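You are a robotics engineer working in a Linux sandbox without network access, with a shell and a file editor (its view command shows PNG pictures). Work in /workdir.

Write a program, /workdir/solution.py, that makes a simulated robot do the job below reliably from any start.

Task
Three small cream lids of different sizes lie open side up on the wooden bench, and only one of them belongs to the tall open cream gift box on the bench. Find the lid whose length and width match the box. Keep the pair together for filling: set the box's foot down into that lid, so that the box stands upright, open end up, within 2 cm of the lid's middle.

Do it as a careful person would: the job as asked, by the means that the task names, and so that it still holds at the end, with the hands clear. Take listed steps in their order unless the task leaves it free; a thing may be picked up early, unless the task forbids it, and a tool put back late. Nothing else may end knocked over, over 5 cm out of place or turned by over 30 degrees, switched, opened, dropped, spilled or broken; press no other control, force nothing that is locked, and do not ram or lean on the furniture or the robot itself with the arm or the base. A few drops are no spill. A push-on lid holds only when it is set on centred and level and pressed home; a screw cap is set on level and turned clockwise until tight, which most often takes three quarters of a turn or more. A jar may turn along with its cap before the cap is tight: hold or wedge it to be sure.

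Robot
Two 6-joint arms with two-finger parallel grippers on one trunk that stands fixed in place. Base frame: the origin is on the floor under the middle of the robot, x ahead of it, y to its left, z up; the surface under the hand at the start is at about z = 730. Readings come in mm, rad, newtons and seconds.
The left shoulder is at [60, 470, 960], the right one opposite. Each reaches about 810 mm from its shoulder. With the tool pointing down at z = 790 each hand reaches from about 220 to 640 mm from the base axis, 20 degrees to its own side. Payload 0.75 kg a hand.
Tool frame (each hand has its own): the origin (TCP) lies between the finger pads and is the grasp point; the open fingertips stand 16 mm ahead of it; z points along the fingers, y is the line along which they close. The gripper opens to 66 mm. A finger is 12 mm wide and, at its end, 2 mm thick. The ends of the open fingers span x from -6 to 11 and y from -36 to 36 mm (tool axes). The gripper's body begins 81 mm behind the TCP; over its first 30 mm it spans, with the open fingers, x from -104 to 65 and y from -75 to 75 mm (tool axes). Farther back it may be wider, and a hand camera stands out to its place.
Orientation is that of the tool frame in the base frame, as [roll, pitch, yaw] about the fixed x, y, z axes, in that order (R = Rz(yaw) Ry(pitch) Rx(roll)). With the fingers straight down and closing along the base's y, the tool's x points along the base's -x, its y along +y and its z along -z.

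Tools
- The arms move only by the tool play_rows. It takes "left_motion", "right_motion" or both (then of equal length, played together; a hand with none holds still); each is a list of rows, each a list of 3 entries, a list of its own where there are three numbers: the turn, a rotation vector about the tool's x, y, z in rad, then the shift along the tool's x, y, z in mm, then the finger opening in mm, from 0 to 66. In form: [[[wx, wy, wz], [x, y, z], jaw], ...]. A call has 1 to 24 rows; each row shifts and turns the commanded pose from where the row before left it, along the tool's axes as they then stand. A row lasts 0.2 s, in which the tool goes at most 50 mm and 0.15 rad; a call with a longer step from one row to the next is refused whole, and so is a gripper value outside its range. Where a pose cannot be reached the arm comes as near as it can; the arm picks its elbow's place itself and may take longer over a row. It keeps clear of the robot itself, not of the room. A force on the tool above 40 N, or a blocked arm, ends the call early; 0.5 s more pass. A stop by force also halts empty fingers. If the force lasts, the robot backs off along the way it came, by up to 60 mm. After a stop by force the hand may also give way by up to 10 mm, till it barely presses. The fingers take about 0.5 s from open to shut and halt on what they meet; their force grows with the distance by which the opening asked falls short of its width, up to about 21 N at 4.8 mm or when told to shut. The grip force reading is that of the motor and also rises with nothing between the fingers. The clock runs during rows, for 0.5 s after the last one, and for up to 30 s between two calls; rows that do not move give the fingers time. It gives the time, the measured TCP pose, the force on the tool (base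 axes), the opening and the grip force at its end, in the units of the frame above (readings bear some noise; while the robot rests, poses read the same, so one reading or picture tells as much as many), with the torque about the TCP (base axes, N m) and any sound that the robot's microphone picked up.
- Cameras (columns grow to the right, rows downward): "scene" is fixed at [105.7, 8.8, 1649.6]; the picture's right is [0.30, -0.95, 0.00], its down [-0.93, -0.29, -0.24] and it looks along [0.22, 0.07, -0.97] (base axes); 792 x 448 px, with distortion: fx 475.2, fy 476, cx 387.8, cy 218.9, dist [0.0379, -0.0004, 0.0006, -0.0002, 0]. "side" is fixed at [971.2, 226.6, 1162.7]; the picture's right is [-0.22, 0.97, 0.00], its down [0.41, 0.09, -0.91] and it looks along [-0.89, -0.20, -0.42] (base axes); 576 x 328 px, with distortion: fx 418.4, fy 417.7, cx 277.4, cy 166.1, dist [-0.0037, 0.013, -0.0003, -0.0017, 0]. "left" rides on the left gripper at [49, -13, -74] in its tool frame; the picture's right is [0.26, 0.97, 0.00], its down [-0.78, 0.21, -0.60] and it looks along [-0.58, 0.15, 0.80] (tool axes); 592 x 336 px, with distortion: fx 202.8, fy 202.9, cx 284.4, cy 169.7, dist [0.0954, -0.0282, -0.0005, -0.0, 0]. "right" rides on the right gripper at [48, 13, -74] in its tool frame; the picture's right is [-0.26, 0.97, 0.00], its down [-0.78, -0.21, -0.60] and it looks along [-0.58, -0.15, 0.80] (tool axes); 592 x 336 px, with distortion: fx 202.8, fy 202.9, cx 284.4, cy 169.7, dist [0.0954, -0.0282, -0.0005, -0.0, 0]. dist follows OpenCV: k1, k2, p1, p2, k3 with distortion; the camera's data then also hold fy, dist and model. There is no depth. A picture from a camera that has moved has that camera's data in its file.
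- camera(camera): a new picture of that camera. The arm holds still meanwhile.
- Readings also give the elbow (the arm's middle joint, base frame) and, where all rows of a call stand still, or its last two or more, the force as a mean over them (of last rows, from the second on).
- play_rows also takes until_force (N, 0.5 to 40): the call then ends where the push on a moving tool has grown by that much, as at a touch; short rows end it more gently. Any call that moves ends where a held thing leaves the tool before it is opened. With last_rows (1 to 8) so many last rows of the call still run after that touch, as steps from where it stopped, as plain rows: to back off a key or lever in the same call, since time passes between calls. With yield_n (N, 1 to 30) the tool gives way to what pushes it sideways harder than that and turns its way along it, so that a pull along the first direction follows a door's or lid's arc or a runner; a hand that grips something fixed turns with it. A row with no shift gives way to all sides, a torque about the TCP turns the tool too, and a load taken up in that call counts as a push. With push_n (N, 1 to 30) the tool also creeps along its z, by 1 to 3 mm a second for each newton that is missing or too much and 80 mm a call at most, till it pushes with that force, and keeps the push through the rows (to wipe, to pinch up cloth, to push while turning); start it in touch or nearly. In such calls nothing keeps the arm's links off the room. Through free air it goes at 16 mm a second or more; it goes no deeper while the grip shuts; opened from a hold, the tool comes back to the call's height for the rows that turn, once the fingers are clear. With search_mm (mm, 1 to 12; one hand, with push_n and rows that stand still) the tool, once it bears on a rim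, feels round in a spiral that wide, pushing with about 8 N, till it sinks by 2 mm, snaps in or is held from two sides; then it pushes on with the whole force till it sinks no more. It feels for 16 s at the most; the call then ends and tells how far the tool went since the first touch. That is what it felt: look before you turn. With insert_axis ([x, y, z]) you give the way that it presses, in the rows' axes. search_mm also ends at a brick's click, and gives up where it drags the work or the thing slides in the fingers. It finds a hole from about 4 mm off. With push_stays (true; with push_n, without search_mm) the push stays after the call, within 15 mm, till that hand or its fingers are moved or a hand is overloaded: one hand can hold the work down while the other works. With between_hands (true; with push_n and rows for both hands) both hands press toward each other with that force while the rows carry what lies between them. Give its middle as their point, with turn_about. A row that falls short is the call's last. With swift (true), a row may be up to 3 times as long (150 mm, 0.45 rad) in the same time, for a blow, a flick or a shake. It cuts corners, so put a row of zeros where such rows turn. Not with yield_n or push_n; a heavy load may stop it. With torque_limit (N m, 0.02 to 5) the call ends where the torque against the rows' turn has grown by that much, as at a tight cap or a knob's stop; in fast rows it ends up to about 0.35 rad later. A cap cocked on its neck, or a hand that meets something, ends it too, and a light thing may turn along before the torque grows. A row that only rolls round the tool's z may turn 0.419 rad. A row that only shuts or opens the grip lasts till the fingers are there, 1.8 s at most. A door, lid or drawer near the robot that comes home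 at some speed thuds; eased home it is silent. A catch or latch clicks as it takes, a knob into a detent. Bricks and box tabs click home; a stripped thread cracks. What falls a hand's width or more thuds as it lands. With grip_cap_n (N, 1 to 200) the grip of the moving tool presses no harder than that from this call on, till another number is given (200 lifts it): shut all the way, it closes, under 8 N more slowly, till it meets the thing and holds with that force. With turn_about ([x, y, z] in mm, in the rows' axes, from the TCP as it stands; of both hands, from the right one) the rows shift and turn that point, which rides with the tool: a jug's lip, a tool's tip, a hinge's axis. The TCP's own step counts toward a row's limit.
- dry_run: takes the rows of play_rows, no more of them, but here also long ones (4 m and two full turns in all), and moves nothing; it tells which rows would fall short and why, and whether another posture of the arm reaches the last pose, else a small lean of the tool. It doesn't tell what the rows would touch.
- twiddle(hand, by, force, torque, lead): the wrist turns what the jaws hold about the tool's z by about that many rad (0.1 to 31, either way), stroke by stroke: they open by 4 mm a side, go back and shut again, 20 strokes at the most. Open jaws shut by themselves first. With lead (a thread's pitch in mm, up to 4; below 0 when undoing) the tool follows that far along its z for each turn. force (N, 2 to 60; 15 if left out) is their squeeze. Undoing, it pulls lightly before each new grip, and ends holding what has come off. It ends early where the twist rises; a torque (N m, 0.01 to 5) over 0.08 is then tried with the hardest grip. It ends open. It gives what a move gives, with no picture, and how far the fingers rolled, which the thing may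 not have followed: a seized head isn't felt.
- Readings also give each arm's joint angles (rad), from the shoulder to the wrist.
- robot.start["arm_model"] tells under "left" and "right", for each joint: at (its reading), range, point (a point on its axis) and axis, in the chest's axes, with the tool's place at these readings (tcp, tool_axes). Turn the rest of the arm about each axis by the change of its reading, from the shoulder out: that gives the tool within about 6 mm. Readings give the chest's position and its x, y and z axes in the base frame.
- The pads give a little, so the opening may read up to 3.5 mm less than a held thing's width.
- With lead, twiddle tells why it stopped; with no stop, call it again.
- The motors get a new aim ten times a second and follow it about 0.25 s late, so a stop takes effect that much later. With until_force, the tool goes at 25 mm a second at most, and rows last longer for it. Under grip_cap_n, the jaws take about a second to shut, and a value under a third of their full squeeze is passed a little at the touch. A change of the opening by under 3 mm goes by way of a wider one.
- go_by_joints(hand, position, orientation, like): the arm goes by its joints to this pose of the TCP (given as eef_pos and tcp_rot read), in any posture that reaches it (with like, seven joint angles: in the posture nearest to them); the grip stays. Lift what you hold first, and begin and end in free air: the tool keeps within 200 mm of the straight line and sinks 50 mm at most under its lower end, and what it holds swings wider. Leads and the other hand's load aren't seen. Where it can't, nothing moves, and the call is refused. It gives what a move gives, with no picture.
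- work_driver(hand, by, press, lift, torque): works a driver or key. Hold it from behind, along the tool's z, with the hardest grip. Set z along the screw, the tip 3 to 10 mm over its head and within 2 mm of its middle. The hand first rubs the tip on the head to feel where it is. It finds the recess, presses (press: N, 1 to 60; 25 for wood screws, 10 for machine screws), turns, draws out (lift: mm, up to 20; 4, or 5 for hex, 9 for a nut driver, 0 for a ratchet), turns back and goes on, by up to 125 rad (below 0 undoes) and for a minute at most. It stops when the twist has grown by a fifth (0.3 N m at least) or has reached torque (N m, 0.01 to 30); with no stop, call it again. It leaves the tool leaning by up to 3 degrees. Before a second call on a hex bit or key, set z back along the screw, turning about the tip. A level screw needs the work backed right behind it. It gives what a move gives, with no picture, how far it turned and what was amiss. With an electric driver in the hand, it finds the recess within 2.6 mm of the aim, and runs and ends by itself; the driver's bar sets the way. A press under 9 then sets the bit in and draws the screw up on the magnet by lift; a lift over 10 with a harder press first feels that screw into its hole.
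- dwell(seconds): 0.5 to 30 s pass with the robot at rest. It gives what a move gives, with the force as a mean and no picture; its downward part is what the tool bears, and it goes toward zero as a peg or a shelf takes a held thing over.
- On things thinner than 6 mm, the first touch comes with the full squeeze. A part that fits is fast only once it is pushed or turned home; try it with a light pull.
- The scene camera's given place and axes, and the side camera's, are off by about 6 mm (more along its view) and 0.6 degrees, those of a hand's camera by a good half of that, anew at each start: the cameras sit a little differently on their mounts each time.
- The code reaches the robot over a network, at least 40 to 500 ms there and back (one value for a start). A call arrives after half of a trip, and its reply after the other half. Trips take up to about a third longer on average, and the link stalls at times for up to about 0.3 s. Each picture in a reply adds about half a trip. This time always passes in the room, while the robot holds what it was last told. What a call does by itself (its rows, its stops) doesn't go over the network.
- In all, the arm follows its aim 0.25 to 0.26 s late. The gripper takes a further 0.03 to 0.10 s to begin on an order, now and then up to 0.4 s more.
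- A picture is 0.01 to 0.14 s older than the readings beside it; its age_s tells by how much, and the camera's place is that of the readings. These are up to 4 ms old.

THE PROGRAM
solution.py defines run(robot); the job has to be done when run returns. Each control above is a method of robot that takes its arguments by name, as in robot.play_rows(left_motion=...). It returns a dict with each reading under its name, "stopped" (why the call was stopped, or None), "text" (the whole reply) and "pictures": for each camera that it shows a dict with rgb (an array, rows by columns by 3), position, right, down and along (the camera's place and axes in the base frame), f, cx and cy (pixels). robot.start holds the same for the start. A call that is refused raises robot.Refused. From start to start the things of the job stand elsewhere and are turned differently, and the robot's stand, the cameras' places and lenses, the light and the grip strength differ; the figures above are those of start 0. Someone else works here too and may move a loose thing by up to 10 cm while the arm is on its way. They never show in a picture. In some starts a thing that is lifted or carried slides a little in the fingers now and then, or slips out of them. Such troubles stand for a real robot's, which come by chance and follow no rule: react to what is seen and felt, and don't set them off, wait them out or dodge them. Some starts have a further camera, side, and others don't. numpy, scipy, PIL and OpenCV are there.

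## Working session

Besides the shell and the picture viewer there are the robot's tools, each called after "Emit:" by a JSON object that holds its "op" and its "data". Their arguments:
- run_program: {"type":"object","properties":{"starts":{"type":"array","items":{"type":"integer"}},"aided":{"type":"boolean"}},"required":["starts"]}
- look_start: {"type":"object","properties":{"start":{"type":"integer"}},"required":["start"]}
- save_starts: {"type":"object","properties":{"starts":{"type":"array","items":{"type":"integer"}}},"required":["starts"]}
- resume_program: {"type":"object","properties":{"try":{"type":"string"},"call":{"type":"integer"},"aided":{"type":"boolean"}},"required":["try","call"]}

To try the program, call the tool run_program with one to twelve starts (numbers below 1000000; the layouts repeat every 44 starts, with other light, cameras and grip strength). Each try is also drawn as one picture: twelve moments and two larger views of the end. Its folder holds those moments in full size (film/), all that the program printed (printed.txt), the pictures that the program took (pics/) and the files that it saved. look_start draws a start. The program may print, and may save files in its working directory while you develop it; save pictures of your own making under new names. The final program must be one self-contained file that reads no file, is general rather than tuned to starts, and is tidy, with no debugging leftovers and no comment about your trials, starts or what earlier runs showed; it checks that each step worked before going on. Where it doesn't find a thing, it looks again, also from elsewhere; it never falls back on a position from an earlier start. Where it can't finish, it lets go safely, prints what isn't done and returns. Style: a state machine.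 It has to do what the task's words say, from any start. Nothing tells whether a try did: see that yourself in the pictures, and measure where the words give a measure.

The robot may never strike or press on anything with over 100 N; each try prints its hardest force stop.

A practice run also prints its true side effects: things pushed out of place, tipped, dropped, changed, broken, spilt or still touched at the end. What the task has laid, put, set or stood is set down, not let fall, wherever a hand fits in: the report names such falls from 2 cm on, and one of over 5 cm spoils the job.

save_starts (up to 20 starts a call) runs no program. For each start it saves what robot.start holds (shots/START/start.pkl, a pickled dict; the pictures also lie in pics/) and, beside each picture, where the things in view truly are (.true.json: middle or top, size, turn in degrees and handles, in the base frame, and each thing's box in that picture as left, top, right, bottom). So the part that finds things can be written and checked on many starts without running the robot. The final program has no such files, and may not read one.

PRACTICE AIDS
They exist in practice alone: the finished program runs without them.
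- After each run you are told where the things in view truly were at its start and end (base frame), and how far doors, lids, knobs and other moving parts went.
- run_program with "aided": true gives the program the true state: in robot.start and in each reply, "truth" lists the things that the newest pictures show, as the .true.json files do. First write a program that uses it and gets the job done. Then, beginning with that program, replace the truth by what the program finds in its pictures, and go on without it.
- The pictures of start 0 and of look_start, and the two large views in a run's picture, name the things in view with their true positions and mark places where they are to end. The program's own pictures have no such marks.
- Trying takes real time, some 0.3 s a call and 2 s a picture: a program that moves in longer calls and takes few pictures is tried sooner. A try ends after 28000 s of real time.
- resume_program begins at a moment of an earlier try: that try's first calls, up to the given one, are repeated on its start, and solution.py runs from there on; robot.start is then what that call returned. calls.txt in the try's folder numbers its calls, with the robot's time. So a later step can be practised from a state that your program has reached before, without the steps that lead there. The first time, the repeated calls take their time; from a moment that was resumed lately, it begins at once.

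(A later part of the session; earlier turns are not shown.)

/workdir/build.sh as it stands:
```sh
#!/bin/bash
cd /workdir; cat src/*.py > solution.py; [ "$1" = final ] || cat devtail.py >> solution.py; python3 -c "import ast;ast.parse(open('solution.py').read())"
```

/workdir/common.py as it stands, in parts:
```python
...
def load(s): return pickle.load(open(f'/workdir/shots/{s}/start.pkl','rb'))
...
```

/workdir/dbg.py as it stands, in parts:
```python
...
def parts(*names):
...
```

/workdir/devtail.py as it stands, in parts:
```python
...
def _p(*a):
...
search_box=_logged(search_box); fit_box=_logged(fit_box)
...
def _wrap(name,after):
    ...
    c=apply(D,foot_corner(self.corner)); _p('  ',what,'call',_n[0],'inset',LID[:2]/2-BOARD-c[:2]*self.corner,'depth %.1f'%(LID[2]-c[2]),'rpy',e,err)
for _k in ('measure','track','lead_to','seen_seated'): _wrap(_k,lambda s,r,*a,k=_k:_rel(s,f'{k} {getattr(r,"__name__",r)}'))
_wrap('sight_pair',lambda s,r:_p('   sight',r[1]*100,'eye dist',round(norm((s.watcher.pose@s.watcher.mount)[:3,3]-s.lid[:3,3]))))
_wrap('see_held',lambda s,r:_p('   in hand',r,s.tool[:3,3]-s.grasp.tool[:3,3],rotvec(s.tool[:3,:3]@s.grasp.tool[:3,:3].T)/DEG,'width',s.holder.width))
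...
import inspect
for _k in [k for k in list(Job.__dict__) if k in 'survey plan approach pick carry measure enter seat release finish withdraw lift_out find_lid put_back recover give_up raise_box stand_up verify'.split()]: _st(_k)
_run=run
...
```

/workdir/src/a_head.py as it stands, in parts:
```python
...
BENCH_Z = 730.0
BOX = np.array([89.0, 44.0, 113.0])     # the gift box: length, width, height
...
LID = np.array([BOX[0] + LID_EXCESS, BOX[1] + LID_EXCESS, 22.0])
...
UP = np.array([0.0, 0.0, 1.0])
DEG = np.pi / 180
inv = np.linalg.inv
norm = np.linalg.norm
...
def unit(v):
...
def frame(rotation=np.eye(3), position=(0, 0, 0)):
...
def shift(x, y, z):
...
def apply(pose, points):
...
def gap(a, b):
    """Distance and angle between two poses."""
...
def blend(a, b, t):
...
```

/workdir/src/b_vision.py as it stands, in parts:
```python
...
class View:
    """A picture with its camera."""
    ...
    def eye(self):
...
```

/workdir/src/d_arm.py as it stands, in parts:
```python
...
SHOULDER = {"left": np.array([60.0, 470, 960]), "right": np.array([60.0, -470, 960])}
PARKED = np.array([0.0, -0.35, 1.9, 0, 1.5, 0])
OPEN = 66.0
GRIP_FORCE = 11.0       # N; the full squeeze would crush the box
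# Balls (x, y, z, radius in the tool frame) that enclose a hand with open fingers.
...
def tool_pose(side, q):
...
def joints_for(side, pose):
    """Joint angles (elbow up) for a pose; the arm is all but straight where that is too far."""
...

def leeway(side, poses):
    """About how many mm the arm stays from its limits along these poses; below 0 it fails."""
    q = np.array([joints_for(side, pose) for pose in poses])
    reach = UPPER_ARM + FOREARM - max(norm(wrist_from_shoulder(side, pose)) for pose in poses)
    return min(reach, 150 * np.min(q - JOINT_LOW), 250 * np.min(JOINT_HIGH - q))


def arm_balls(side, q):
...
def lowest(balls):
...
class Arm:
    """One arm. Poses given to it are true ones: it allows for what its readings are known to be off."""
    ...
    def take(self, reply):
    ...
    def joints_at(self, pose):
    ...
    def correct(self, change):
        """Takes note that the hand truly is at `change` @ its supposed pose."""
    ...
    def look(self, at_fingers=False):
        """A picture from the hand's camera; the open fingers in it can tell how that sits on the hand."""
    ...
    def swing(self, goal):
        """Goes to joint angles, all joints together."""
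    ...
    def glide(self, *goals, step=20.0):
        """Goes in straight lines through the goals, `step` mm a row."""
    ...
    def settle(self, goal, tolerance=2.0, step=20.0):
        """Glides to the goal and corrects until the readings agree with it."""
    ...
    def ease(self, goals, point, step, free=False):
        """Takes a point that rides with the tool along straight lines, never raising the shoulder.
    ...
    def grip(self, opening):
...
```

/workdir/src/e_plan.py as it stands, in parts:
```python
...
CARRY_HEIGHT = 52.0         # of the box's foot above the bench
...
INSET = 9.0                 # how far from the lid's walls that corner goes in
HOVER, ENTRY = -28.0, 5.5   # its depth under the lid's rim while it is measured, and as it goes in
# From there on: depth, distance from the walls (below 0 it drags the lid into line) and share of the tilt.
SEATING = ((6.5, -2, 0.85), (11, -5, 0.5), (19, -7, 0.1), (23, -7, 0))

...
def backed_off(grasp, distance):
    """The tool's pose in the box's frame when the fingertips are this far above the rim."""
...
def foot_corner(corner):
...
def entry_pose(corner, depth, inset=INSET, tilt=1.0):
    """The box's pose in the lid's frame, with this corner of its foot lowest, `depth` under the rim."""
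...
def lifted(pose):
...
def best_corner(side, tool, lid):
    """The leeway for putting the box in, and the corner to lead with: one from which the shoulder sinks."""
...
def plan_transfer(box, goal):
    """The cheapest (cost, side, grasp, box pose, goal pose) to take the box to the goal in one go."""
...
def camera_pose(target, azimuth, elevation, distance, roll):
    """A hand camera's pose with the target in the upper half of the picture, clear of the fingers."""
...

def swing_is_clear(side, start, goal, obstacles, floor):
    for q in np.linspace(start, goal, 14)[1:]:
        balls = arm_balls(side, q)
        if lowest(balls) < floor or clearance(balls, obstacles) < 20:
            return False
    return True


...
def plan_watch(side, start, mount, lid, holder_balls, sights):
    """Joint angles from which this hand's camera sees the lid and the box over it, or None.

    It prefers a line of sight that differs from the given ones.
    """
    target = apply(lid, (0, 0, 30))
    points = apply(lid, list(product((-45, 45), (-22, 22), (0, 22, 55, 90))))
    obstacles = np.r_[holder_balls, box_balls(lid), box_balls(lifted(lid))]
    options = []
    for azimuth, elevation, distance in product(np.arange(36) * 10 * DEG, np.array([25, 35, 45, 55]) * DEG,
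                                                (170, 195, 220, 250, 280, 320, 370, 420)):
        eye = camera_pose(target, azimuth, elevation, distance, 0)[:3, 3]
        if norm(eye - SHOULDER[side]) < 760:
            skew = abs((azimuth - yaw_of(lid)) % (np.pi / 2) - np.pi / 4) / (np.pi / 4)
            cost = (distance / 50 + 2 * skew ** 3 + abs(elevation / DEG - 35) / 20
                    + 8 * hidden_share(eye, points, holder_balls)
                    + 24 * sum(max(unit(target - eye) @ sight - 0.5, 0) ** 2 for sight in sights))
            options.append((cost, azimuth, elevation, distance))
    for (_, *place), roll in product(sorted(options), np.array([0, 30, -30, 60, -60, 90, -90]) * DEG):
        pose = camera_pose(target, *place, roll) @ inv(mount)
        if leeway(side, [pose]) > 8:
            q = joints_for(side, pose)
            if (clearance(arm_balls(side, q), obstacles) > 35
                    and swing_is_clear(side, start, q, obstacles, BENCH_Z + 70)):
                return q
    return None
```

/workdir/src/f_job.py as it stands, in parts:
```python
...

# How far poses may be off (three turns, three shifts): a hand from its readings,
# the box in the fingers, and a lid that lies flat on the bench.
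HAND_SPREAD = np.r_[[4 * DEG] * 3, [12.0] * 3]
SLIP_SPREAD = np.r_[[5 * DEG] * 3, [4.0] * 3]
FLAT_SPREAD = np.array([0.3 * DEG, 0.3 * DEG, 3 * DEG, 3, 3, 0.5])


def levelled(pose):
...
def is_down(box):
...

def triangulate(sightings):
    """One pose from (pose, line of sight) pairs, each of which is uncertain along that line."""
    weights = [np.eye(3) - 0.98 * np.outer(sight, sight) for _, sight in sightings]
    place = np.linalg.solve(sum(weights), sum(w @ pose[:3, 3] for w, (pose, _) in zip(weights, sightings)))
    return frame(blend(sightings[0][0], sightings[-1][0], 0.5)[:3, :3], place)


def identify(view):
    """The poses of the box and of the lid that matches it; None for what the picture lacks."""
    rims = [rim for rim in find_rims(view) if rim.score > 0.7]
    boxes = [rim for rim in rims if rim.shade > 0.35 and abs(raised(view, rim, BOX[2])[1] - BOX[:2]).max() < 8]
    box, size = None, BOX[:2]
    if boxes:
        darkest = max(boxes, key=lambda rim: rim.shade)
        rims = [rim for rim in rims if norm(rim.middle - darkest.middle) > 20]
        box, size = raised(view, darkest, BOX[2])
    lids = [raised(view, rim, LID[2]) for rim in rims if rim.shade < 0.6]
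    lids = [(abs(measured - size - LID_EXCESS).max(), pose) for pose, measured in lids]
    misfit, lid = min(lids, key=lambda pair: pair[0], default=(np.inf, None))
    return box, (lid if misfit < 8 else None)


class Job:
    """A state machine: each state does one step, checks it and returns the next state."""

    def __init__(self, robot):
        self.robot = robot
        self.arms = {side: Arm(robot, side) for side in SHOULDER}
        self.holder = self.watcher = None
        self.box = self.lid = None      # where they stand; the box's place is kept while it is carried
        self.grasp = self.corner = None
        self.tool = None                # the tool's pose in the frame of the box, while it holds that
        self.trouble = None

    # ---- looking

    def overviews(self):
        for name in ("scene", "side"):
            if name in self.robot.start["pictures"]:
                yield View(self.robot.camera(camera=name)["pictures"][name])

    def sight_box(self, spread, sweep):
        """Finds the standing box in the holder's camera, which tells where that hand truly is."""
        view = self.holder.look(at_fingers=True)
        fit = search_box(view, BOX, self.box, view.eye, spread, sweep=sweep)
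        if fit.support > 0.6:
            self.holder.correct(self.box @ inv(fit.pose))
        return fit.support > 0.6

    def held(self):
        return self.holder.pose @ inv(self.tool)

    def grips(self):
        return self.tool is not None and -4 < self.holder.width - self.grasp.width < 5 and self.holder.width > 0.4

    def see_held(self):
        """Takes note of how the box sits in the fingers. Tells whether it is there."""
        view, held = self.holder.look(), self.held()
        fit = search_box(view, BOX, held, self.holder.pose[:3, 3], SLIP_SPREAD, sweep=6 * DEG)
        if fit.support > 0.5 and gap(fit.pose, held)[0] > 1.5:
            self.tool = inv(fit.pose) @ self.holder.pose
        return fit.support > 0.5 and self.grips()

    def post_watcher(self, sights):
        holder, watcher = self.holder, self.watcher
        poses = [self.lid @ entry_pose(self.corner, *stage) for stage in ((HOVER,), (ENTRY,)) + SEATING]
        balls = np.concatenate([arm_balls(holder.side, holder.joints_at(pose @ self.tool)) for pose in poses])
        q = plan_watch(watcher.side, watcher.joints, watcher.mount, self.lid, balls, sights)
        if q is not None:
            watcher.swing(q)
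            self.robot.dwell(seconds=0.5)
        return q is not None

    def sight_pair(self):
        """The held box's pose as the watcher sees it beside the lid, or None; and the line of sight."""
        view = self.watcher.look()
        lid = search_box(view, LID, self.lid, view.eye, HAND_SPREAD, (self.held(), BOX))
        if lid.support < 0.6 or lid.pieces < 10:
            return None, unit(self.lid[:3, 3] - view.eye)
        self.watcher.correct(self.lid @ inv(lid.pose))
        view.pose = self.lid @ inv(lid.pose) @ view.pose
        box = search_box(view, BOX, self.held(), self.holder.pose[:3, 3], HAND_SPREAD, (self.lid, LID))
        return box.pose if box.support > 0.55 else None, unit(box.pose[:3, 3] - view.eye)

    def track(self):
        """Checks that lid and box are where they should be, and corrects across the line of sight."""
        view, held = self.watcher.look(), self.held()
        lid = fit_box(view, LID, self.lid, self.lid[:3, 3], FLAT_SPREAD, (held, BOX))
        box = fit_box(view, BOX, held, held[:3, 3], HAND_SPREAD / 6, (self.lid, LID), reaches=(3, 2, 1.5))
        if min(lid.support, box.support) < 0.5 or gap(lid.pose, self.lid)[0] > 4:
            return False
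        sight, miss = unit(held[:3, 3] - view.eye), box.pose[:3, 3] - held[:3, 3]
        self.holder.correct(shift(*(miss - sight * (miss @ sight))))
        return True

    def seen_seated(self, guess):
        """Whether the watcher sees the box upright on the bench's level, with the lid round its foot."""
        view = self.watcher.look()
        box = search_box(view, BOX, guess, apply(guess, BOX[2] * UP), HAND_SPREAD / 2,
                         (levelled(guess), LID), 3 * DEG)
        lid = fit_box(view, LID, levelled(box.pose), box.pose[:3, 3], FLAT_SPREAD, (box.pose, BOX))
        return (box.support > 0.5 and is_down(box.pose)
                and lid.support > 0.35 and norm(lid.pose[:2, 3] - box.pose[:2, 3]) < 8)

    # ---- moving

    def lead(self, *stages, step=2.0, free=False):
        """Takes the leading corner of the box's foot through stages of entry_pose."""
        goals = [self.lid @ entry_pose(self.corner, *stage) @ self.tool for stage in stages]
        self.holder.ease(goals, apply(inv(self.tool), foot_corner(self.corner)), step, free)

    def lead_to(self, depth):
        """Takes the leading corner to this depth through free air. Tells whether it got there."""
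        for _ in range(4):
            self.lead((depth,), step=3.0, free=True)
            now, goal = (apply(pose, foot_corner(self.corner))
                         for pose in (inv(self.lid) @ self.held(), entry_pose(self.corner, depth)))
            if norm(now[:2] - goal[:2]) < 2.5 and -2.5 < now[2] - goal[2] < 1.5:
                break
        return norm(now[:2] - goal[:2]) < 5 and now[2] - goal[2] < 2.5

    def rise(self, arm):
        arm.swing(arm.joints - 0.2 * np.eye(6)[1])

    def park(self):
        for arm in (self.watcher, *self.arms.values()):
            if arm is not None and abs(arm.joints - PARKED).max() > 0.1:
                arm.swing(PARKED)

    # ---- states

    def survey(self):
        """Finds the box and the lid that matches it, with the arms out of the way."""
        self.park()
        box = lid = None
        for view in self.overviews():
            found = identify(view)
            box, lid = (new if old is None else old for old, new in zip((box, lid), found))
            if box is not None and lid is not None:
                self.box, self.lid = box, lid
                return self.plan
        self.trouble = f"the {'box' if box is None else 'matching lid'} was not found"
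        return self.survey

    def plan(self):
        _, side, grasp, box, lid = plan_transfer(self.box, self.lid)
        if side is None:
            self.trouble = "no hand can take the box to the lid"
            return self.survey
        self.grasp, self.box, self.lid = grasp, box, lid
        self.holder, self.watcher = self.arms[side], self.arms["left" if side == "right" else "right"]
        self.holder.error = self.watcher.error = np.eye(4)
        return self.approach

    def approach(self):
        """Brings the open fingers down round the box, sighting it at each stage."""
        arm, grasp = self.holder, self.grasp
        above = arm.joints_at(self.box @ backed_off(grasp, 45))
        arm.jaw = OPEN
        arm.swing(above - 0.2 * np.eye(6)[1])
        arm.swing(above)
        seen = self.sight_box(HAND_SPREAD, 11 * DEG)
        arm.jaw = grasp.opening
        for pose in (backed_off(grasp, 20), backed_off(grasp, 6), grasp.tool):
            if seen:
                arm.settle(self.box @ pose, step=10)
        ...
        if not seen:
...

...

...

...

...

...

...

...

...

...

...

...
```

```bash
cd /workdir && cp -r src src_011 && python3 - <<'E'
import re
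p='src/f_job.py'; s=open(p).read()
a=s.index('def triangulate'); b=s.index('def identify')
s=s[:a]+'''def triangulate(first, second):
    """One pose from two (pose, line of sight) pairs, and by how much the two lines miss each other."""
    weights = [np.eye(3) - 0.98 * np.outer(sight, sight) for _, sight in (first, second)]
    places = [pose[:3, 3] for pose, _ in (first, second)]
    place = np.linalg.solve(sum(weights), sum(w @ p for w, p in zip(weights, places)))
    miss = sum(norm(w @ (p - place)) for w, p in zip(weights, places))
    return frame(blend(first[0], second[0], 0.5)[:3, :3], place), miss


'''+s[b:]
a=s.index('class Job')
s=s[:a]+'''class Job:
    """A state machine: each state does one step, checks it and returns the next state."""

    def __init__(self, robot):
        self.robot = robot
        self.arms = {side: Arm(robot, side) for side in SHOULDER}
        self.holder = self.watcher = None
        self.box = self.lid = None      # where they stand; the box's place is kept while it is carried
        self.grasp = self.corner = None
        self.tool = None                # the tool's pose in the frame of the box, while it holds that
        self.error_at_pick = None
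        self.trouble = None

    # ---- looking

    def overviews(self):
        """Pictures of the bench: from the fixed cameras, then from each hand in turn."""
        for name in ("scene", "side"):
            if name in self.robot.start["pictures"]:
                yield View(self.robot.camera(camera=name)["pictures"][name])
        for arm, y in product(self.arms.values(), (100, -100)):
            arm.error = np.eye(4)
            arm.swing(lookout(arm.side, arm.mount, np.array([480, y, BENCH_Z])))
            view = arm.look()
            arm.swing(PARKED)
            yield view

    def sight_box(self, spread, sweep):
        """Finds the standing box in the holder's camera, which tells where that hand truly is."""
        view = self.holder.look(at_fingers=True)
        fit = search_box(view, BOX, self.box, view.eye, spread, sweep=sweep)
        if fit.support > 0.6:
            self.holder.correct(self.box @ inv(fit.pose))
        return fit.support > 0.6

    def held(self):
        return self.holder.pose @ inv(self.tool)

    def grips(self):
        width = self.holder.width
        return self.tool is not None and max(self.grasp.width - 4, 0.4) < width < self.grasp.width + 5

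    def see_held(self):
        """Takes note of how the box sits in the fingers. Tells whether it is there."""
        view, held = self.holder.look(), self.held()
        fit = search_box(view, BOX, held, self.holder.pose[:3, 3], SLIP_SPREAD, sweep=6 * DEG)
        if fit.support > 0.5 and gap(fit.pose, held)[0] > 1.5:
            self.tool = inv(fit.pose) @ self.holder.pose
        return fit.support > 0.5 and self.grips()

    def post_watcher(self, sights):
        holder, watcher = self.holder, self.watcher
        poses = [self.lid @ entry_pose(self.corner, *stage) for stage in ((HOVER,), (ENTRY,)) + SEATING]
        balls = np.concatenate([arm_balls(holder.side, holder.joints_at(pose @ self.tool)) for pose in poses])
        q = plan_watch(watcher.side, watcher.joints, watcher.mount, self.lid, balls, sights)
        if q is not None:
            watcher.jaw = AJAR
            watcher.swing(q)
            holder.take(self.robot.dwell(seconds=0.5))
        return q is not None

    def sight_pair(self):
        """The held box's pose as the watcher sees it beside the lid, or None; and the line of sight."""
        view, held = self.watcher.look(), self.held()
        lid = search_box(view, LID, self.lid, view.eye, HAND_SPREAD, (held, BOX))
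        if lid.support < 0.6 or lid.pieces < 10:
            return None, unit(held[:3, 3] - view.eye)
        self.watcher.correct(self.lid @ inv(lid.pose))
        view.pose = self.lid @ inv(lid.pose) @ view.pose
        box = search_box(view, BOX, held, self.holder.pose[:3, 3], HAND_SPREAD, (self.lid, LID))
        return box.pose if box.support > 0.55 else None, unit(held[:3, 3] - view.eye)

    # ---- moving

    def lead(self, *stages, step=2.0, free=False):
        """Takes the leading corner of the box's foot through stages of entry_pose."""
        goals = [self.lid @ entry_pose(self.corner, *stage) @ self.tool for stage in stages]
        self.holder.ease(goals, apply(inv(self.tool), foot_corner(self.corner)), step, free)

    def corner_miss(self, depth):
        """How far the leading corner is beside its place at this depth, and how far above it."""
        now, goal = (apply(pose, foot_corner(self.corner))
                     for pose in (inv(self.lid) @ self.held(), entry_pose(self.corner, depth)))
        return norm(now[:2] - goal[:2]), now[2] - goal[2]

    def lead_to(self, depth):
        """Takes the leading corner to this depth through free air. Tells whether it got there."""
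        for _ in range(4):
            self.lead((depth,), step=3.0, free=True)
            beside, above = self.corner_miss(depth)
            if beside < 2.5 and above < 2:
                break
        return beside < 6 and above < 5

    def let_go(self, box):
        arm, self.tool = self.holder, None
        arm.grip(self.grasp.opening)
        arm.trim = np.zeros(6)
        arm.glide(shift(*box[:3, :3] @ self.grasp.way_in * 55) @ arm.pose, step=8)

    def park(self):
        for arm in (self.watcher, *self.arms.values()):
            if arm is not None and abs(arm.joints - PARKED).max() > 0.1:
                arm.swing(raised_shoulder(arm.joints))
                arm.swing(PARKED)

    # ---- states

    def survey(self):
        """Finds the box and the lid that matches it, with the arms out of the way."""
        self.park()
        box = lid = None
        for view in self.overviews():
            box, lid = (new if old is None else old for old, new in zip((box, lid), identify(view)))
            if box is not None and lid is None and self.lid is not None and gap(box, self.lid)[0] < 35:
                lid = self.lid      # the box stands on it
            if box is not None and lid is not None:
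                self.box, self.lid = box, lid
                return self.plan
        self.trouble = f"the {'box' if box is None else 'matching lid'} was not found"
        return self.survey

    def plan(self):
        _, side, grasp, box, lid = plan_transfer(self.box, self.lid)
        if side is None:
            self.trouble = "no hand can take the box to the lid"
            return self.survey
        self.grasp, self.box, self.lid = grasp, box, lid
        self.holder, self.watcher = self.arms[side], self.arms["left" if side == "right" else "right"]
        self.holder.error = self.watcher.error = np.eye(4)
        return self.approach

    def approach(self):
        """Brings the open fingers down round the box, sighting it at each stage."""
        arm, grasp = self.holder, self.grasp
        above = arm.joints_at(self.box @ backed_off(grasp, 45))
        arm.jaw = OPEN
        arm.swing(raised_shoulder(above))
        arm.swing(above)
        seen = self.sight_box(HAND_SPREAD, 11 * DEG)
        arm.jaw = grasp.opening
        for pose in (backed_off(grasp, 20), backed_off(grasp, 6), grasp.tool):
            if seen:
                arm.settle(self.box @ pose, step=10)
                seen = self.sight_box(HAND_SPREAD / 2, 5 * DEG)
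        if not seen:
            self.trouble = "the box was not where it had been seen"
            return self.withdraw
        return self.pick

    def pick(self):
        arm = self.holder
        arm.settle(self.box @ self.grasp.tool, step=8)
        arm.grip(0)
        self.tool, self.error_at_pick = inv(self.box) @ arm.pose, arm.error
        if self.grips():
            arm.settle(lifted(arm.pose), tolerance=6, step=10)
            if self.see_held():
                return self.carry
        self.trouble = "the box was not gripped"
        return self.put_back

    def carry(self):
        self.holder.glide(lifted(self.lid) @ self.tool, step=15)
        return self.tilt if self.see_held() else self.lost

    def tilt(self):
        """Hangs the box over the lid with one corner of its foot lowest."""
        room, self.corner = best_corner(self.holder.side, self.tool, self.lid)
        if room < 0:
            self.trouble = "the lid is out of reach with this grip"
            return self.put_back
        self.holder.glide(self.lid @ entry_pose(self.corner, HOVER - 8) @ self.tool, step=10)
        self.lead((HOVER,), step=3.0, free=True)
        return self.measure

    def measure(self):
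        """Finds where the box hangs over the lid, from two directions: one tells the distance poorly."""
        sights, earlier = [], None
        while len(sights) < (2 if earlier is None else 4) and self.post_watcher(sights):
            if not self.see_held():
                return self.lost
            pose, sight = self.sight_pair()
            sights.append(sight)
            if pose is None:
                continue
            both, miss = triangulate((self.held(), earlier), (pose, sight)) if earlier is not None else (None, 99)
            self.holder.correct((both if miss < 4 else pose) @ inv(self.held()))
            if miss < 4:
                return self.enter
            earlier = sight
        if earlier is not None:
            return self.enter
        self.trouble = "the lid was not where it had been seen"
        return self.put_back

    def enter(self):
        """Lowers the leading corner into the lid."""
        if self.lead_to(-10) and self.see_held() and self.lead_to(ENTRY):
            return self.seat
        self.trouble = "the box's foot did not get into the lid"
        return self.lift_out

    def seat(self):
        """Slides that corner into the lid's corner, then rights the box and lowers it."""
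        self.lead(*SEATING)
        if self.see_held() and is_down(self.held()):
            return self.release
        self.trouble = "the box did not go down into the lid"
        return self.lift_out

    def release(self):
        self.box = self.held()
        self.lid = levelled(self.box)
        self.let_go(self.box)
        view = self.holder.look()
        fit = search_box(view, BOX, self.box, apply(self.box, BOX[2] * UP), SLIP_SPREAD, sweep=5 * DEG)
        if fit.support > 0.5 and is_down(fit.pose):
            return self.verify
        self.trouble = "the box did not stay upright in the lid"
        return self.survey

    def verify(self):
        """With the hands clear: the box must be where it was put, and its lid nowhere else."""
        self.park()
        for view in self.overviews():
            box, lid = identify(view)
            if lid is not None and gap(lid, self.lid)[0] > 35:
                break
            if box is not None and gap(box, self.lid)[0] < 35:
                self.trouble = None
                return None
        self.trouble = "the box was not seen standing in the lid"
        return self.survey

    def lift_out(self):
        """Lifts the box clear of the lid for another go."""
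        arm = self.holder
        if not self.grips():
            return self.lost
        arm.trim = np.zeros(6)
        arm.glide(shift(0, 0, BENCH_Z + CARRY_HEIGHT - self.held()[2, 3]) @ arm.pose, step=6)
        return self.tilt if self.see_held() else self.lost

    def lost(self):
        self.trouble = "the box slipped in the fingers"
        return self.put_back

    def put_back(self):
        """Stands the box, if it is in the fingers, where it came from."""
        if self.grips():
            self.watcher.swing(PARKED)
            self.holder.error = self.error_at_pick
            self.holder.glide(lifted(self.box) @ self.tool, step=15)
            self.see_held()
            self.holder.settle(shift(0, 0, 8) @ self.box @ self.tool, step=8)
            self.holder.glide(shift(0, 0, -3) @ self.box @ self.tool, step=3)
        return self.withdraw

    def withdraw(self):
        self.let_go(self.box)
        return self.survey

    def recover(self):
        return self.lift_out if self.grips() else self.withdraw

    def give_up(self):
        if self.tool is not None:
            self.put_back()
            self.withdraw()
        self.park()


def run(robot):
    job = Job(robot)
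    state, visits = job.survey, Counter()
    while state:
        visits[state] += 1
        if visits[state] > 5:
            state = job.give_up
        try:
            state = state()
        except (Interrupted, robot.Refused) as stop:
            job.trouble, state = str(stop), None if state == job.give_up else job.recover
    print("Done: the box stands in its lid." if job.trouble is None else f"Not done: {job.trouble}.")
'''
s=s.replace("FLAT_SPREAD = np.array([0.3 * DEG, 0.3 * DEG, 3 * DEG, 3, 3, 0.5])\n","").replace("""a hand from its readings,
# the box in the fingers, and a lid that lies flat on the bench.""","""a hand from its readings,
# and the box in the fingers.""")
open(p,'w').write(s)

p='src/e_plan.py'; s=open(p).read()
s=s.replace("HOVER, ENTRY = -28.0, 5.5","HOVER, ENTRY = -30.0, 8.0").replace("SEATING = ((6.5, -2, 0.85), (11, -5, 0.5), (19, -7, 0.1), (23, -7, 0))","SEATING = ((9, -2, 0.85), (13, -5, 0.5), (20, -7, 0.1), (25, -7, 0))")
s=s.replace("def swing_is_clear",'''def lookout(side, mount, target):
    """Joint angles from which a hand's camera looks down on a part of the bench."""
    x, y, _ = SHOULDER[side] - target
    return joints_for(side, camera_pose(target, np.arctan2(y, x), 55 * DEG, 400, 0) @ inv(mount))


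def swing_is_clear''')
open(p,'w').write(s)

p='src/d_arm.py'; s=open(p).read()
s=s.replace("OPEN = 66.0\n","OPEN, AJAR = 66.0, 8.0\n")
s=s.replace("def leeway(",'''def raised_shoulder(q):
    return q - (0, 0.2, 0, 0, 0, 0)


def leeway(''')
open(p,'w').write(s)

p='devtail.py'; s=open(p).read()
s=s.replace("'survey plan approach pick carry measure enter seat release finish withdraw lift_out find_lid put_back recover give_up raise_box stand_up verify'","'survey plan approach pick carry tilt measure enter seat release verify withdraw lift_out lost put_back recover give_up raise_box stand_up'")
s=s.replace("for _k in ('measure','track','lead_to','seen_seated')","for _k in ('measure','lead_to','seat')")
s=s.replace("_wrap('sight_pair'","_tri=triangulate\ndef triangulate(a,b):\n    r=_tri(a,b); _p('   triangulate miss %.1f angle %.0f'%(r[1],np.arccos(a[1]@b[1])/DEG)); return r\n_wrap('sight_pair'")
open(p,'w').write(s)
E
cat > t_look.py <<'E'
import dbg,numpy as np,pickle
S=dbg.parts(); globals().update(S)
np.set_printoptions(precision=2,suppress=True)
st=pickle.load(open('shots/0/start.pkl','rb'))
class R: start=st
for side in SHOULDER:
    a=Arm(R,side)
    for y in (100,-100):
        t=np.array([480,y,BENCH_Z]); q=lookout(side,a.mount,t); P=tool_pose(side,q)
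        print(side,y,q,leeway(side,[P]),P[:3,3],(P@a.mount)[:3,3],lowest(arm_balls(side,q)))
E
python3 t_look.py; cat t_plan.py | head -40
```

```text
left 100 [-0.72  0.15  1.65  0.    1.02  0.26] 129.98011815927265 [ 360.87  204.78 1003.37] [ 307.84  251.66 1057.66] 983.5393993326774
left -100 [-0.94  0.66  0.95  0.    1.22  0.26] 66.72157453228408 [ 385.79   27.65 1003.37] [ 343.9    84.7  1057.66] 983.5393993326796
right 100 [ 0.94  0.66  0.95  0.    1.22 -0.26] 66.64566449644917 [ 386.07  -27.36 1003.05] [ 343.9   -84.7  1057.66] 983.2595683781568
right -100 [ 0.72  0.15  1.65  0.    1.01 -0.26] 129.70289874056323 [ 361.21 -204.55 1003.05] [ 307.84 -251.66 1057.66] 983.2595683781549
import time; from common import *; from dbg import *
S=parts('a','b','c','d','e'); globals().update(S)
np.set_printoptions(precision=2,suppress=True,linewidth=150)
for s in range(32):
    T={t['name']:t for t in truth(s)}; b,l=T['wide gift box'],T['wide gift box lid']; st=load(s)
    t=time.time()
    cost,side,g,start,end=plan_transfer(on_bench(*b['centre'][:2],b['yaw']*DEG),on_bench(*l['centre'][:2],l['yaw']*DEG))
    if side is None: print(s,'none'); continue
    o='left' if side=='right' else 'right'
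    tool=frame(Rotation.from_euler('xyz',st[o+'_tcp_rot']).as_matrix(),st[o+'_eef_pos']); mount=inv(tool)@View(st['pictures'][o]).pose
    hb=np.concatenate([arm_balls(side,joints_for(side,p)) for p in (lifted(end)@g.tool,end@g.tool,end@entry_pose(best_corner(side,g.tool,end)[1],-30)@g.tool,end@entry_pose(best_corner(side,g.tool,end)[1],5)@g.tool)])
    q=plan_watch(o,PARKED,mount,end,hb,[])
    eye=None if q is None else apply(inv(end),(tool_pose(o,q)@mount)[:3,3]).round()
    print(s,f'{time.time()-t:.1f}s cost {cost:.1f}',side,'pinch' if g.width<5 else 'wide',round(np.arccos(-g.tool[2,2])/DEG),g.tool[0,3],'lee',round(leeway(side,[start@g.tool])),round(leeway(side,[end@g.tool])),'cor',round(best_corner(side,g.tool,end)[0]),'eye',eye, None if eye is None else round(norm(eye)))
```

```bash
cd /workdir && python3 - <<'E'
p='src/f_job.py'; s=open(p).read()
s=s.replace("""                arm.swing(raised_shoulder(arm.joints))
                arm.swing(PARKED)
""","""                if arm is self.holder:
                    arm.swing(raised_shoulder(arm.joints))
                arm.swing(PARKED)
""")
s=s.replace("holder.take(self.robot.dwell(seconds=0.5))","self.robot.dwell(seconds=0.5)")
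open(p,'w').write(s)
p='src/e_plan.py'; s=open(p).read()
s=s.replace("""                    and swing_is_clear(side, start, q, obstacles, BENCH_Z + 70)):""","""                    and all(swing_is_clear(side, other, q, obstacles, BENCH_Z + 70) for other in (start, PARKED))):""")
open(p,'w').write(s)
E
./build.sh; python3 t_plan.py | cut -c1-120; cat > sm.sh <<'E'
#!/bin/bash
# compact summary of runs: sm.sh 012
for d in /workdir/runs/$1*; do echo "== $(basename $d)"; grep -E "plan [lr]|ERR|triangulate|seat |STOPPED|HEARD|False|STATE.* [a-z]{3} " $d/out.txt | cut -c1-130; grep "in hand" $d/out.txt | tail -1; grep truth $d/out.txt | tail -1; done
E
chmod +x sm.sh
```

```text
0 0.7s cost 1.7 right wide 30 0.0 lee 63 44 cor 52 eye [148. 133. 123.] 234
1 1.2s cost 0.9 left wide 20 0.0 lee 93 43 cor 54 eye [ 157. -163.  136.] 264
2 0.7s cost 3.8 left wide 30 -24.0 lee 46 32 cor 43 eye [ 109. -174.  173.] 268
3 0.9s cost 0.5 left wide 20 0.0 lee 62 51 cor 61 eye [ 163. -157.  136.] 264
4 0.6s cost 3.3 left wide 30 0.0 lee 51 31 cor 39 eye [143. 139. 123.] 234
5 0.3s cost 4.3 right pinch 20 -43.5 lee 46 64 cor 67 eye [-176.  183.  148.] 294
6 0.5s cost 5.4 right pinch 30 -43.5 lee 42 52 cor 57 eye [182.  93. 173.] 268
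7 0.5s cost 7.7 right pinch 30 -43.5 lee 31 61 cor 72 eye [-114.  163.  123.] 234
8 0.5s cost 5.9 right pinch 30 -43.5 lee 73 45 cor 34 eye [193. -52. 123.] 235
9 0.4s cost 6.0 right pinch 30 -43.5 lee 53 40 cor 36 eye [-178.  144.  191.] 298
10 0.5s cost 4.4 left wide 30 -24.0 lee 23 31 cor 42 eye [ 143. -139.  123.] 234
11 0.3s cost 6.1 right pinch 30 -43.5 lee 49 40 cor 52 eye [146. 136. 123.] 234
12 0.8s cost 1.0 left wide 20 0.0 lee 67 46 cor 57 eye [-188. -127.  136.] 265
13 0.6s cost 3.0 right wide 30 -24.0 lee 60 45 cor 47 eye [-99. 234. 148.] 294
14 0.4s cost 2.5 right wide 30 0.0 lee 65 40 cor 51 eye [-230.  107.  148.] 294
15 0.6s cost 4.5 right pinch 20 -43.5 lee 53 51 cor 61 eye [146. 136. 123.] 234
16 0.6s cost 7.6 right wide 50 0.0 lee 29 18 cor 29 eye [-83. 240. 148.] 294
17 0.5s cost 4.7 right pinch 20 -43.5 lee 56 58 cor 68 eye [123. 164. 173.] 268
18 0.5s cost 5.8 right pinch 30 -43.5 lee 45 91 cor 63 eye [146. 136. 123.] 234
19 0.6s cost 4.3 right wide 40 0.0 lee 29 51 cor 47 eye [117. 168. 173.] 268
20 0.6s cost 5.6 right pinch 30 -43.5 lee 54 73 cor 54 eye [185. -75. 123.] 234
21 0.5s cost 2.3 right wide 30 0.0 lee 41 66 cor 70 eye [155. 166. 136.] 265
22 0.6s cost 3.5 right wide 30 -24.0 lee 85 37 cor 46 eye [114. 163. 123.] 234
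23 0.4s cost 9.9 right pinch 30 -43.5 lee 73 20 cor 26 eye [-117.  161.  123.] 234
24 0.6s cost 2.2 left wide 30 -12.0 lee 34 41 cor 43 eye [ 133. -148.  123.] 234
25 0.6s cost 9.5 left pinch 30 -43.5 lee 87 24 cor 29 eye [-117. -161.  123.] 234
26 0.6s cost 0.1 left wide 10 0.0 lee 75 63 cor 71 eye [ 155. -166.  136.] 265
27 0.7s cost 2.4 left wide 30 -24.0 lee 57 42 cor 51 eye [ 131. -150.  123.] 234
28 0.6s cost 1.0 right wide 20 0.0 lee 50 87 cor 41 eye [195.  63. 173.] 268
29 0.5s cost 5.4 right pinch 30 -43.5 lee 60 49 cor 52 eye [184.  90. 173.] 268
30 0.7s cost 2.2 left wide 30 0.0 lee 36 34 cor 44 eye [ 155. -125.  123.] 234
31 0.5s cost 5.4 right pinch 30 -43.5 lee 52 50 cor 54 eye [-117.  161.  123.] 234
```

Emit:
{"op": "run_program", "data": {"starts": [5,7,9,10], "aided": true}}

```text
start 5: the program ran to its end; ended at 117 s after 53 calls; force stops 0; side effects: none; picture: runs/012_start5/film.png
truly, at the start (base frame, mm): wide gift box middle [494.0, -30.0, 786.0], turned -45.0 degrees; wide gift box lid middle [612.0, -199.0, 741.0], turned -34.0 degrees; maroon gift box lid middle [468.0, -168.0, 736.0], turned -45.0 degrees; slim gift box lid middle [355.0, 129.0, 741.0], turned -45.0 degrees; front left blank near short wall middle [374.0, 242.0, 731.0], turned to 0.0 degrees (shut 0.0, open 90.0); front right blank near short wall middle [488.0, 127.0, 731.0], turned to 0.0 degrees (shut 0.0, open 90.0); front left blank right long wall middle [462.0, 250.0, 731.0], turned to 0.0 degrees (shut 0.0, open 90.0); box blank middle [417.0, 290.0, 731.0], turned -42.0 degrees; front right blank left long wall middle [498.0, 215.0, 731.0], turned to 0.0 degrees (shut 0.0, open 90.0); front left blank left long wall middle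 [373.0, 330.0, 731.0], turned to 0.0 degrees (shut 0.0, open 90.0); box blank middle [537.0, 170.0, 731.0], turned -49.0 degrees; front right blank right long wall middle [577.0, 124.0, 731.0], turned to 0.0 degrees (shut 0.0, open 90.0); taped tray middle [640.0, 53.0, 739.0], turned -41.0 degrees
truly, at the end (base frame, mm): wide gift box middle [615.0, -210.0, 788.0], turned -35.0 degrees; wide gift box lid middle [614.0, -210.0, 741.0], turned -35.0 degrees; bone folder middle [364.0, 485.0, 733.0], turned -37.0 degrees; front left blank left long wall middle [373.0, 330.0, 731.0], turned to 0.0 degrees (shut 0.0, open 90.0); banded bundle of 20 blanks middle [481.0, 580.0, 750.0], turned -43.0 degrees; front left blank far short wall middle [461.0, 338.0, 731.0], turned to 0.0 degrees (shut 0.0, open 90.0); box blank middle [417.0, 290.0, 731.0], turned -42.0 degrees; front left blank near short wall middle [374.0, 242.0, 731.0], turned to 0.0 degrees (shut 0.0, open 90.0); top bench blank left long wall middle [529.0, 486.0, 735.0], turned to -0.0 degrees (shut 0.0, open 90.0); top bench blank near short wall middle [528.0, 398.0, 735.0], turned to -0.0 degrees (shut 0.0, open 90.0); middle bench blank near short wall middle [527.0, 399.0, 733.0], turned to 0.0 degrees (shut 0.0, open 90.0); bottom bench blank near short wall middle [528.0, 399.0, 731.0], turned to 0.0 degrees (shut 0.0, open 90.0); front left blank right long wall middle [462.0, 250.0, 731.0], turned to 0.0 degrees (shut 0.0, open 90.0); box blank middle [573.0, 445.0, 735.0], turned -43.0 degrees
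truly, parts that move: front left blank near short wall turns from 0 (shut) to 90 (open) degrees: 0 at the start, 0 to 0 on the way, 0 at the end; front right blank near short wall turns from 0 (shut) to 90 (open) degrees: 0 at the start, 0 to 0 on the way, 0 at the end; front left blank right long wall turns from 0 (shut) to 90 (open) degrees: 0 at the start, 0 to 0 on the way, 0 at the end; front right blank left long wall turns from 0 (shut) to 90 (open) degrees: 0 at the start, 0 to 0 on the way, 0 at the end; front left blank left long wall turns from 0 (shut) to 90 (open) degrees: 0 at the start, 0 to 0 on the way, 0 at the end; front right blank right long wall turns from 0 (shut) to 90 (open) degrees: 0 at the start, 0 to 0 on the way, 0 at the end; front left blank far short wall turns from 0 (shut) to 90 (open) degrees: 0 at the start, 0 to 0 on the way, 0 at the end; top bench blank left long wall turns from 0 (shut) to 90 (open) degrees: -0 at the start, -0 to -0 on the way, -0 at the end
Done: the box stands in its lid.
survey plan approach pick carry tilt measure enter seat release verify

start 7: the program ran to its end; ended at 113 s after 49 calls; force stops 0; side effects: none; picture: runs/012_start7/film.png
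truly, at the start (base frame, mm): wide gift box middle [423.0, 75.0, 786.0], turned -45.0 degrees; wide gift box lid middle [583.0, -135.0, 741.0], turned -175.0 degrees; slim gift box lid middle [355.0, 129.0, 741.0], turned -45.0 degrees; maroon gift box lid middle [468.0, -168.0, 736.0], turned -45.0 degrees; front left blank near short wall middle [374.0, 242.0, 731.0], turned to 0.0 degrees (shut 0.0, open 90.0); front right blank near short wall middle [488.0, 127.0, 731.0], turned to 0.0 degrees (shut 0.0, open 90.0); front left blank right long wall middle [462.0, 250.0, 731.0], turned to 0.0 degrees (shut 0.0, open 90.0); box blank middle [417.0, 290.0, 731.0], turned -42.0 degrees; front right blank left long wall middle [498.0, 215.0, 731.0], turned to 0.0 degrees (shut 0.0, open 90.0); front left blank left long wall middle [373.0, 330.0, 731.0], turned to 0.0 degrees (shut 0.0, open 90.0); box blank middle [537.0, 170.0, 731.0], turned -49.0 degrees; front left blank far short wall middle [461.0, 338.0, 731.0], turned to 0.0 degrees (shut 0.0, open 90.0); front right blank right long wall middle [577.0, 124.0, 731.0], turned to 0.0 degrees (shut 0.0, open 90.0); front right blank far short wall middle [587.0, 212.0, 731.0], turned to 0.0 degrees (shut 0.0, open 90.0); batch card middle [269.0, 396.0, 731.0], turned -45.0 degrees
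truly, at the end (base frame, mm): wide gift box middle [582.0, -143.0, 788.0], turned 1.0 degrees; wide gift box lid middle [581.0, -142.0, 741.0], turned -178.0 degrees; batch card middle [269.0, 396.0, 731.0], turned -45.0 degrees; bone folder middle [364.0, 485.0, 733.0], turned -37.0 degrees; ink pad middle [205.0, 544.0, 738.0], turned -45.0 degrees; rubber stamp middle [156.0, 636.0, 769.0], turned -45.0 degrees; front left blank left long wall middle [373.0, 330.0, 731.0], turned to 0.0 degrees (shut 0.0, open 90.0); banded bundle of 20 blanks middle [481.0, 580.0, 750.0], turned -43.0 degrees; front left blank far short wall middle [461.0, 338.0, 731.0], turned to 0.0 degrees (shut 0.0, open 90.0); box blank middle [417.0, 290.0, 731.0], turned -42.0 degrees; stay tape reel middle [325.0, 721.0, 739.0], turned -45.0 degrees; front left blank near short wall middle [374.0, 242.0, 731.0], turned to 0.0 degrees (shut 0.0, open 90.0); top bench blank left long wall middle [529.0, 486.0, 735.0], turned to -0.0 degrees (shut 0.0, open 90.0); top bench blank near short wall middle [528.0, 398.0, 735.0], turned to -0.0 degrees (shut 0.0, open 90.0); middle bench blank near short wall middle [527.0, 399.0, 733.0], turned to 0.0 degrees (shut 0.0, open 90.0); front left blank right long wall middle [462.0, 250.0, 731.0], turned to 0.0 degrees (shut 0.0, open 90.0)
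truly, parts that move: front left blank near short wall turns from 0 (shut) to 90 (open) degrees: 0 at the start, 0 to 0 on the way, 0 at the end; front right blank near short wall turns from 0 (shut) to 90 (open) degrees: 0 at the start, 0 to 0 on the way, 0 at the end; front left blank right long wall turns from 0 (shut) to 90 (open) degrees: 0 at the start, 0 to 0 on the way, 0 at the end; front right blank left long wall turns from 0 (shut) to 90 (open) degrees: 0 at the start, 0 to 0 on the way, 0 at the end; front left blank left long wall turns from 0 (shut) to 90 (open) degrees: 0 at the start, 0 to 0 on the way, 0 at the end; front left blank far short wall turns from 0 (shut) to 90 (open) degrees: 0 at the start, 0 to 0 on the way, 0 at the end; front right blank right long wall turns from 0 (shut) to 90 (open) degrees: 0 at the start, 0 to 0 on the way, 0 at the end; front right blank far short wall turns from 0 (shut) to 90 (open) degrees: 0 at the start, 0 to 0 on the way, 0 at the end
Done: the box stands in its lid.
survey plan approach pick carry tilt measure enter seat release verify

start 9: the program ran to its end; ended at 116 s after 47 calls; force stops 0; side effects: none; picture: runs/012_start9/film.png
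truly, at the start (base frame, mm): wide gift box middle [408.0, -32.0, 786.0], turned -45.0 degrees; wide gift box lid middle [610.0, -116.0, 741.0], turned -61.0 degrees; slim gift box lid middle [391.0, 164.0, 741.0], turned -45.0 degrees; maroon gift box lid middle [504.0, -133.0, 736.0], turned -45.0 degrees; front right blank near short wall middle [524.0, 162.0, 731.0], turned to 0.0 degrees (shut 0.0, open 90.0); front left blank near short wall middle [409.0, 277.0, 731.0], turned to 0.0 degrees (shut 0.0, open 90.0); front right blank left long wall middle [533.0, 250.0, 731.0], turned to 0.0 degrees (shut 0.0, open 90.0); front left blank right long wall middle [497.0, 285.0, 731.0], turned to 0.0 degrees (shut 0.0, open 90.0); box blank middle [573.0, 205.0, 731.0], turned -49.0 degrees; box blank middle [453.0, 325.0, 731.0], turned -42.0 degrees; front right blank right long wall middle [612.0, 160.0, 731.0], turned to 0.0 degrees (shut 0.0, open 90.0); front left blank left long wall middle [408.0, 365.0, 731.0], turned to 0.0 degrees (shut 0.0, open 90.0); front right blank far short wall middle [622.0, 248.0, 731.0], turned to 0.0 degrees (shut 0.0, open 90.0); taped tray middle [675.0, 88.0, 739.0], turned -41.0 degrees; front left blank far short wall middle [496.0, 374.0, 731.0], turned to 0.0 degrees (shut 0.0, open 90.0)
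truly, at the end (base frame, mm): wide gift box middle [600.0, -110.0, 788.0], turned -60.0 degrees; wide gift box lid middle [600.0, -111.0, 741.0], turned -59.0 degrees; batch card middle [304.0, 431.0, 731.0], turned -45.0 degrees; ink pad middle [240.0, 580.0, 738.0], turned -45.0 degrees; bone folder middle [399.0, 520.0, 733.0], turned -37.0 degrees; front left blank left long wall middle [408.0, 365.0, 731.0], turned to 0.0 degrees (shut 0.0, open 90.0); rubber stamp middle [191.0, 672.0, 769.0], turned -45.0 degrees; box blank middle [453.0, 325.0, 731.0], turned -42.0 degrees; front left blank near short wall middle [409.0, 277.0, 731.0], turned to 0.0 degrees (shut 0.0, open 90.0); front left blank far short wall middle [496.0, 374.0, 731.0], turned to 0.0 degrees (shut 0.0, open 90.0); banded bundle of 20 blanks middle [516.0, 615.0, 750.0], turned -43.0 degrees; front left blank right long wall middle [497.0, 285.0, 731.0], turned to 0.0 degrees (shut 0.0, open 90.0); top bench blank near short wall middle [564.0, 433.0, 735.0], turned to -0.0 degrees (shut 0.0, open 90.0); middle bench blank near short wall middle [562.0, 435.0, 733.0], turned to 0.0 degrees (shut 0.0, open 90.0); stay tape reel middle [361.0, 757.0, 739.0], turned -45.0 degrees; bottom bench blank near short wall middle [563.0, 434.0, 731.0], turned to 0.0 degrees (shut 0.0, open 90.0)
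truly, parts that move: front right blank near short wall turns from 0 (shut) to 90 (open) degrees: 0 at the start, 0 to 0 on the way, 0 at the end; front left blank near short wall turns from 0 (shut) to 90 (open) degrees: 0 at the start, 0 to 0 on the way, 0 at the end; front right blank left long wall turns from 0 (shut) to 90 (open) degrees: 0 at the start, 0 to 0 on the way, 0 at the end; front left blank right long wall turns from 0 (shut) to 90 (open) degrees: 0 at the start, 0 to 0 on the way, 0 at the end; front right blank right long wall turns from 0 (shut) to 90 (open) degrees: 0 at the start, 0 to 0 on the way, 0 at the end; front left blank left long wall turns from 0 (shut) to 90 (open) degrees: 0 at the start, 0 to 0 on the way, 0 at the end; front right blank far short wall turns from 0 (shut) to 90 (open) degrees: 0 at the start, 0 to 0 on the way, 0 at the end; front left blank far short wall turns from 0 (shut) to 90 (open) degrees: 0 at the start, 0 to 0 on the way, 0 at the end
Done: the box stands in its lid.
survey plan approach pick carry tilt measure enter seat release verify

start 10: the program ran to its end; ended at 95 s after 43 calls; force stops 0; side effects: none; picture: runs/012_start10/film.png
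truly, at the start (base frame, mm): wide gift box middle [467.0, 132.0, 786.0], turned -45.0 degrees; wide gift box lid middle [559.0, 19.0, 741.0], turned -76.0 degrees; front left blank near short wall middle [374.0, 312.0, 731.0], turned to 0.0 degrees (shut 0.0, open 90.0); box blank middle [417.0, 361.0, 731.0], turned -42.0 degrees; slim gift box lid middle [355.0, 200.0, 741.0], turned -45.0 degrees; front left blank right long wall middle [462.0, 321.0, 731.0], turned to 0.0 degrees (shut 0.0, open 90.0); front left blank left long wall middle [372.0, 401.0, 731.0], turned to 0.0 degrees (shut 0.0, open 90.0); front right blank left long wall middle [498.0, 286.0, 731.0], turned to 0.0 degrees (shut 0.0, open 90.0); front left blank far short wall middle [461.0, 409.0, 731.0], turned to 0.0 degrees (shut 0.0, open 90.0); front right blank near short wall middle [488.0, 198.0, 731.0], turned to 0.0 degrees (shut 0.0, open 90.0); box blank middle [537.0, 241.0, 731.0], turned -49.0 degrees; front right blank far short wall middle [586.0, 283.0, 731.0], turned to 0.0 degrees (shut 0.0, open 90.0); batch card middle [269.0, 467.0, 731.0], turned -45.0 degrees; front right blank right long wall middle [577.0, 195.0, 731.0], turned to 0.0 degrees (shut 0.0, open 90.0); top bench blank near short wall middle [528.0, 469.0, 735.0], turned to -0.0 degrees (shut 0.0, open 90.0); middle bench blank near short wall middle [527.0, 470.0, 733.0], turned to 0.0 degrees (shut 0.0, open 90.0)
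truly, at the end (base frame, mm): wide gift box middle [548.0, 23.0, 788.0], turned -76.0 degrees; wide gift box lid middle [547.0, 22.0, 741.0], turned -76.0 degrees; batch card middle [269.0, 467.0, 731.0], turned -45.0 degrees; bone folder middle [364.0, 555.0, 733.0], turned -37.0 degrees; front left blank left long wall middle [372.0, 401.0, 731.0], turned to 0.0 degrees (shut 0.0, open 90.0); ink pad middle [205.0, 615.0, 738.0], turned -45.0 degrees; box blank middle [417.0, 361.0, 731.0], turned -42.0 degrees; front left blank near short wall middle [374.0, 312.0, 731.0], turned to 0.0 degrees (shut 0.0, open 90.0); front left blank far short wall middle [461.0, 409.0, 731.0], turned to 0.0 degrees (shut 0.0, open 90.0); front left blank right long wall middle [462.0, 321.0, 731.0], turned to 0.0 degrees (shut 0.0, open 90.0); top bench blank near short wall middle [528.0, 469.0, 735.0], turned to -0.0 degrees (shut 0.0, open 90.0); middle bench blank near short wall middle [527.0, 470.0, 733.0], turned to 0.0 degrees (shut 0.0, open 90.0); banded bundle of 20 blanks middle [481.0, 651.0, 750.0], turned -43.0 degrees; bottom bench blank near short wall middle [527.0, 470.0, 731.0], turned to 0.0 degrees (shut 0.0, open 90.0); top bench blank left long wall middle [529.0, 557.0, 735.0], turned to -0.0 degrees (shut 0.0, open 90.0); middle bench blank left long wall middle [530.0, 559.0, 733.0], turned to 0.0 degrees (shut 0.0, open 90.0)
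truly, parts that move: front left blank near short wall turns from 0 (shut) to 90 (open) degrees: 0 at the start, 0 to 0 on the way, 0 at the end; front left blank right long wall turns from 0 (shut) to 90 (open) degrees: 0 at the start, 0 to 0 on the way, 0 at the end; front left blank left long wall turns from 0 (shut) to 90 (open) degrees: 0 at the start, 0 to 0 on the way, 0 at the end; front right blank left long wall turns from 0 (shut) to 90 (open) degrees: 0 at the start, 0 to 0 on the way, 0 at the end; front left blank far short wall turns from 0 (shut) to 90 (open) degrees: 0 at the start, 0 to 0 on the way, 0 at the end; front right blank near short wall turns from 0 (shut) to 90 (open) degrees: 0 at the start, 0 to 0 on the way, 0 at the end; front right blank far short wall turns from 0 (shut) to 90 (open) degrees: 0 at the start, 0 to 0 on the way, 0 at the end; front right blank right long wall turns from 0 (shut) to 90 (open) degrees: 0 at the start, 0 to 0 on the way, 0 at the end
Done: the box stands in its lid.
survey plan approach pick carry tilt measure enter seat release verify
```

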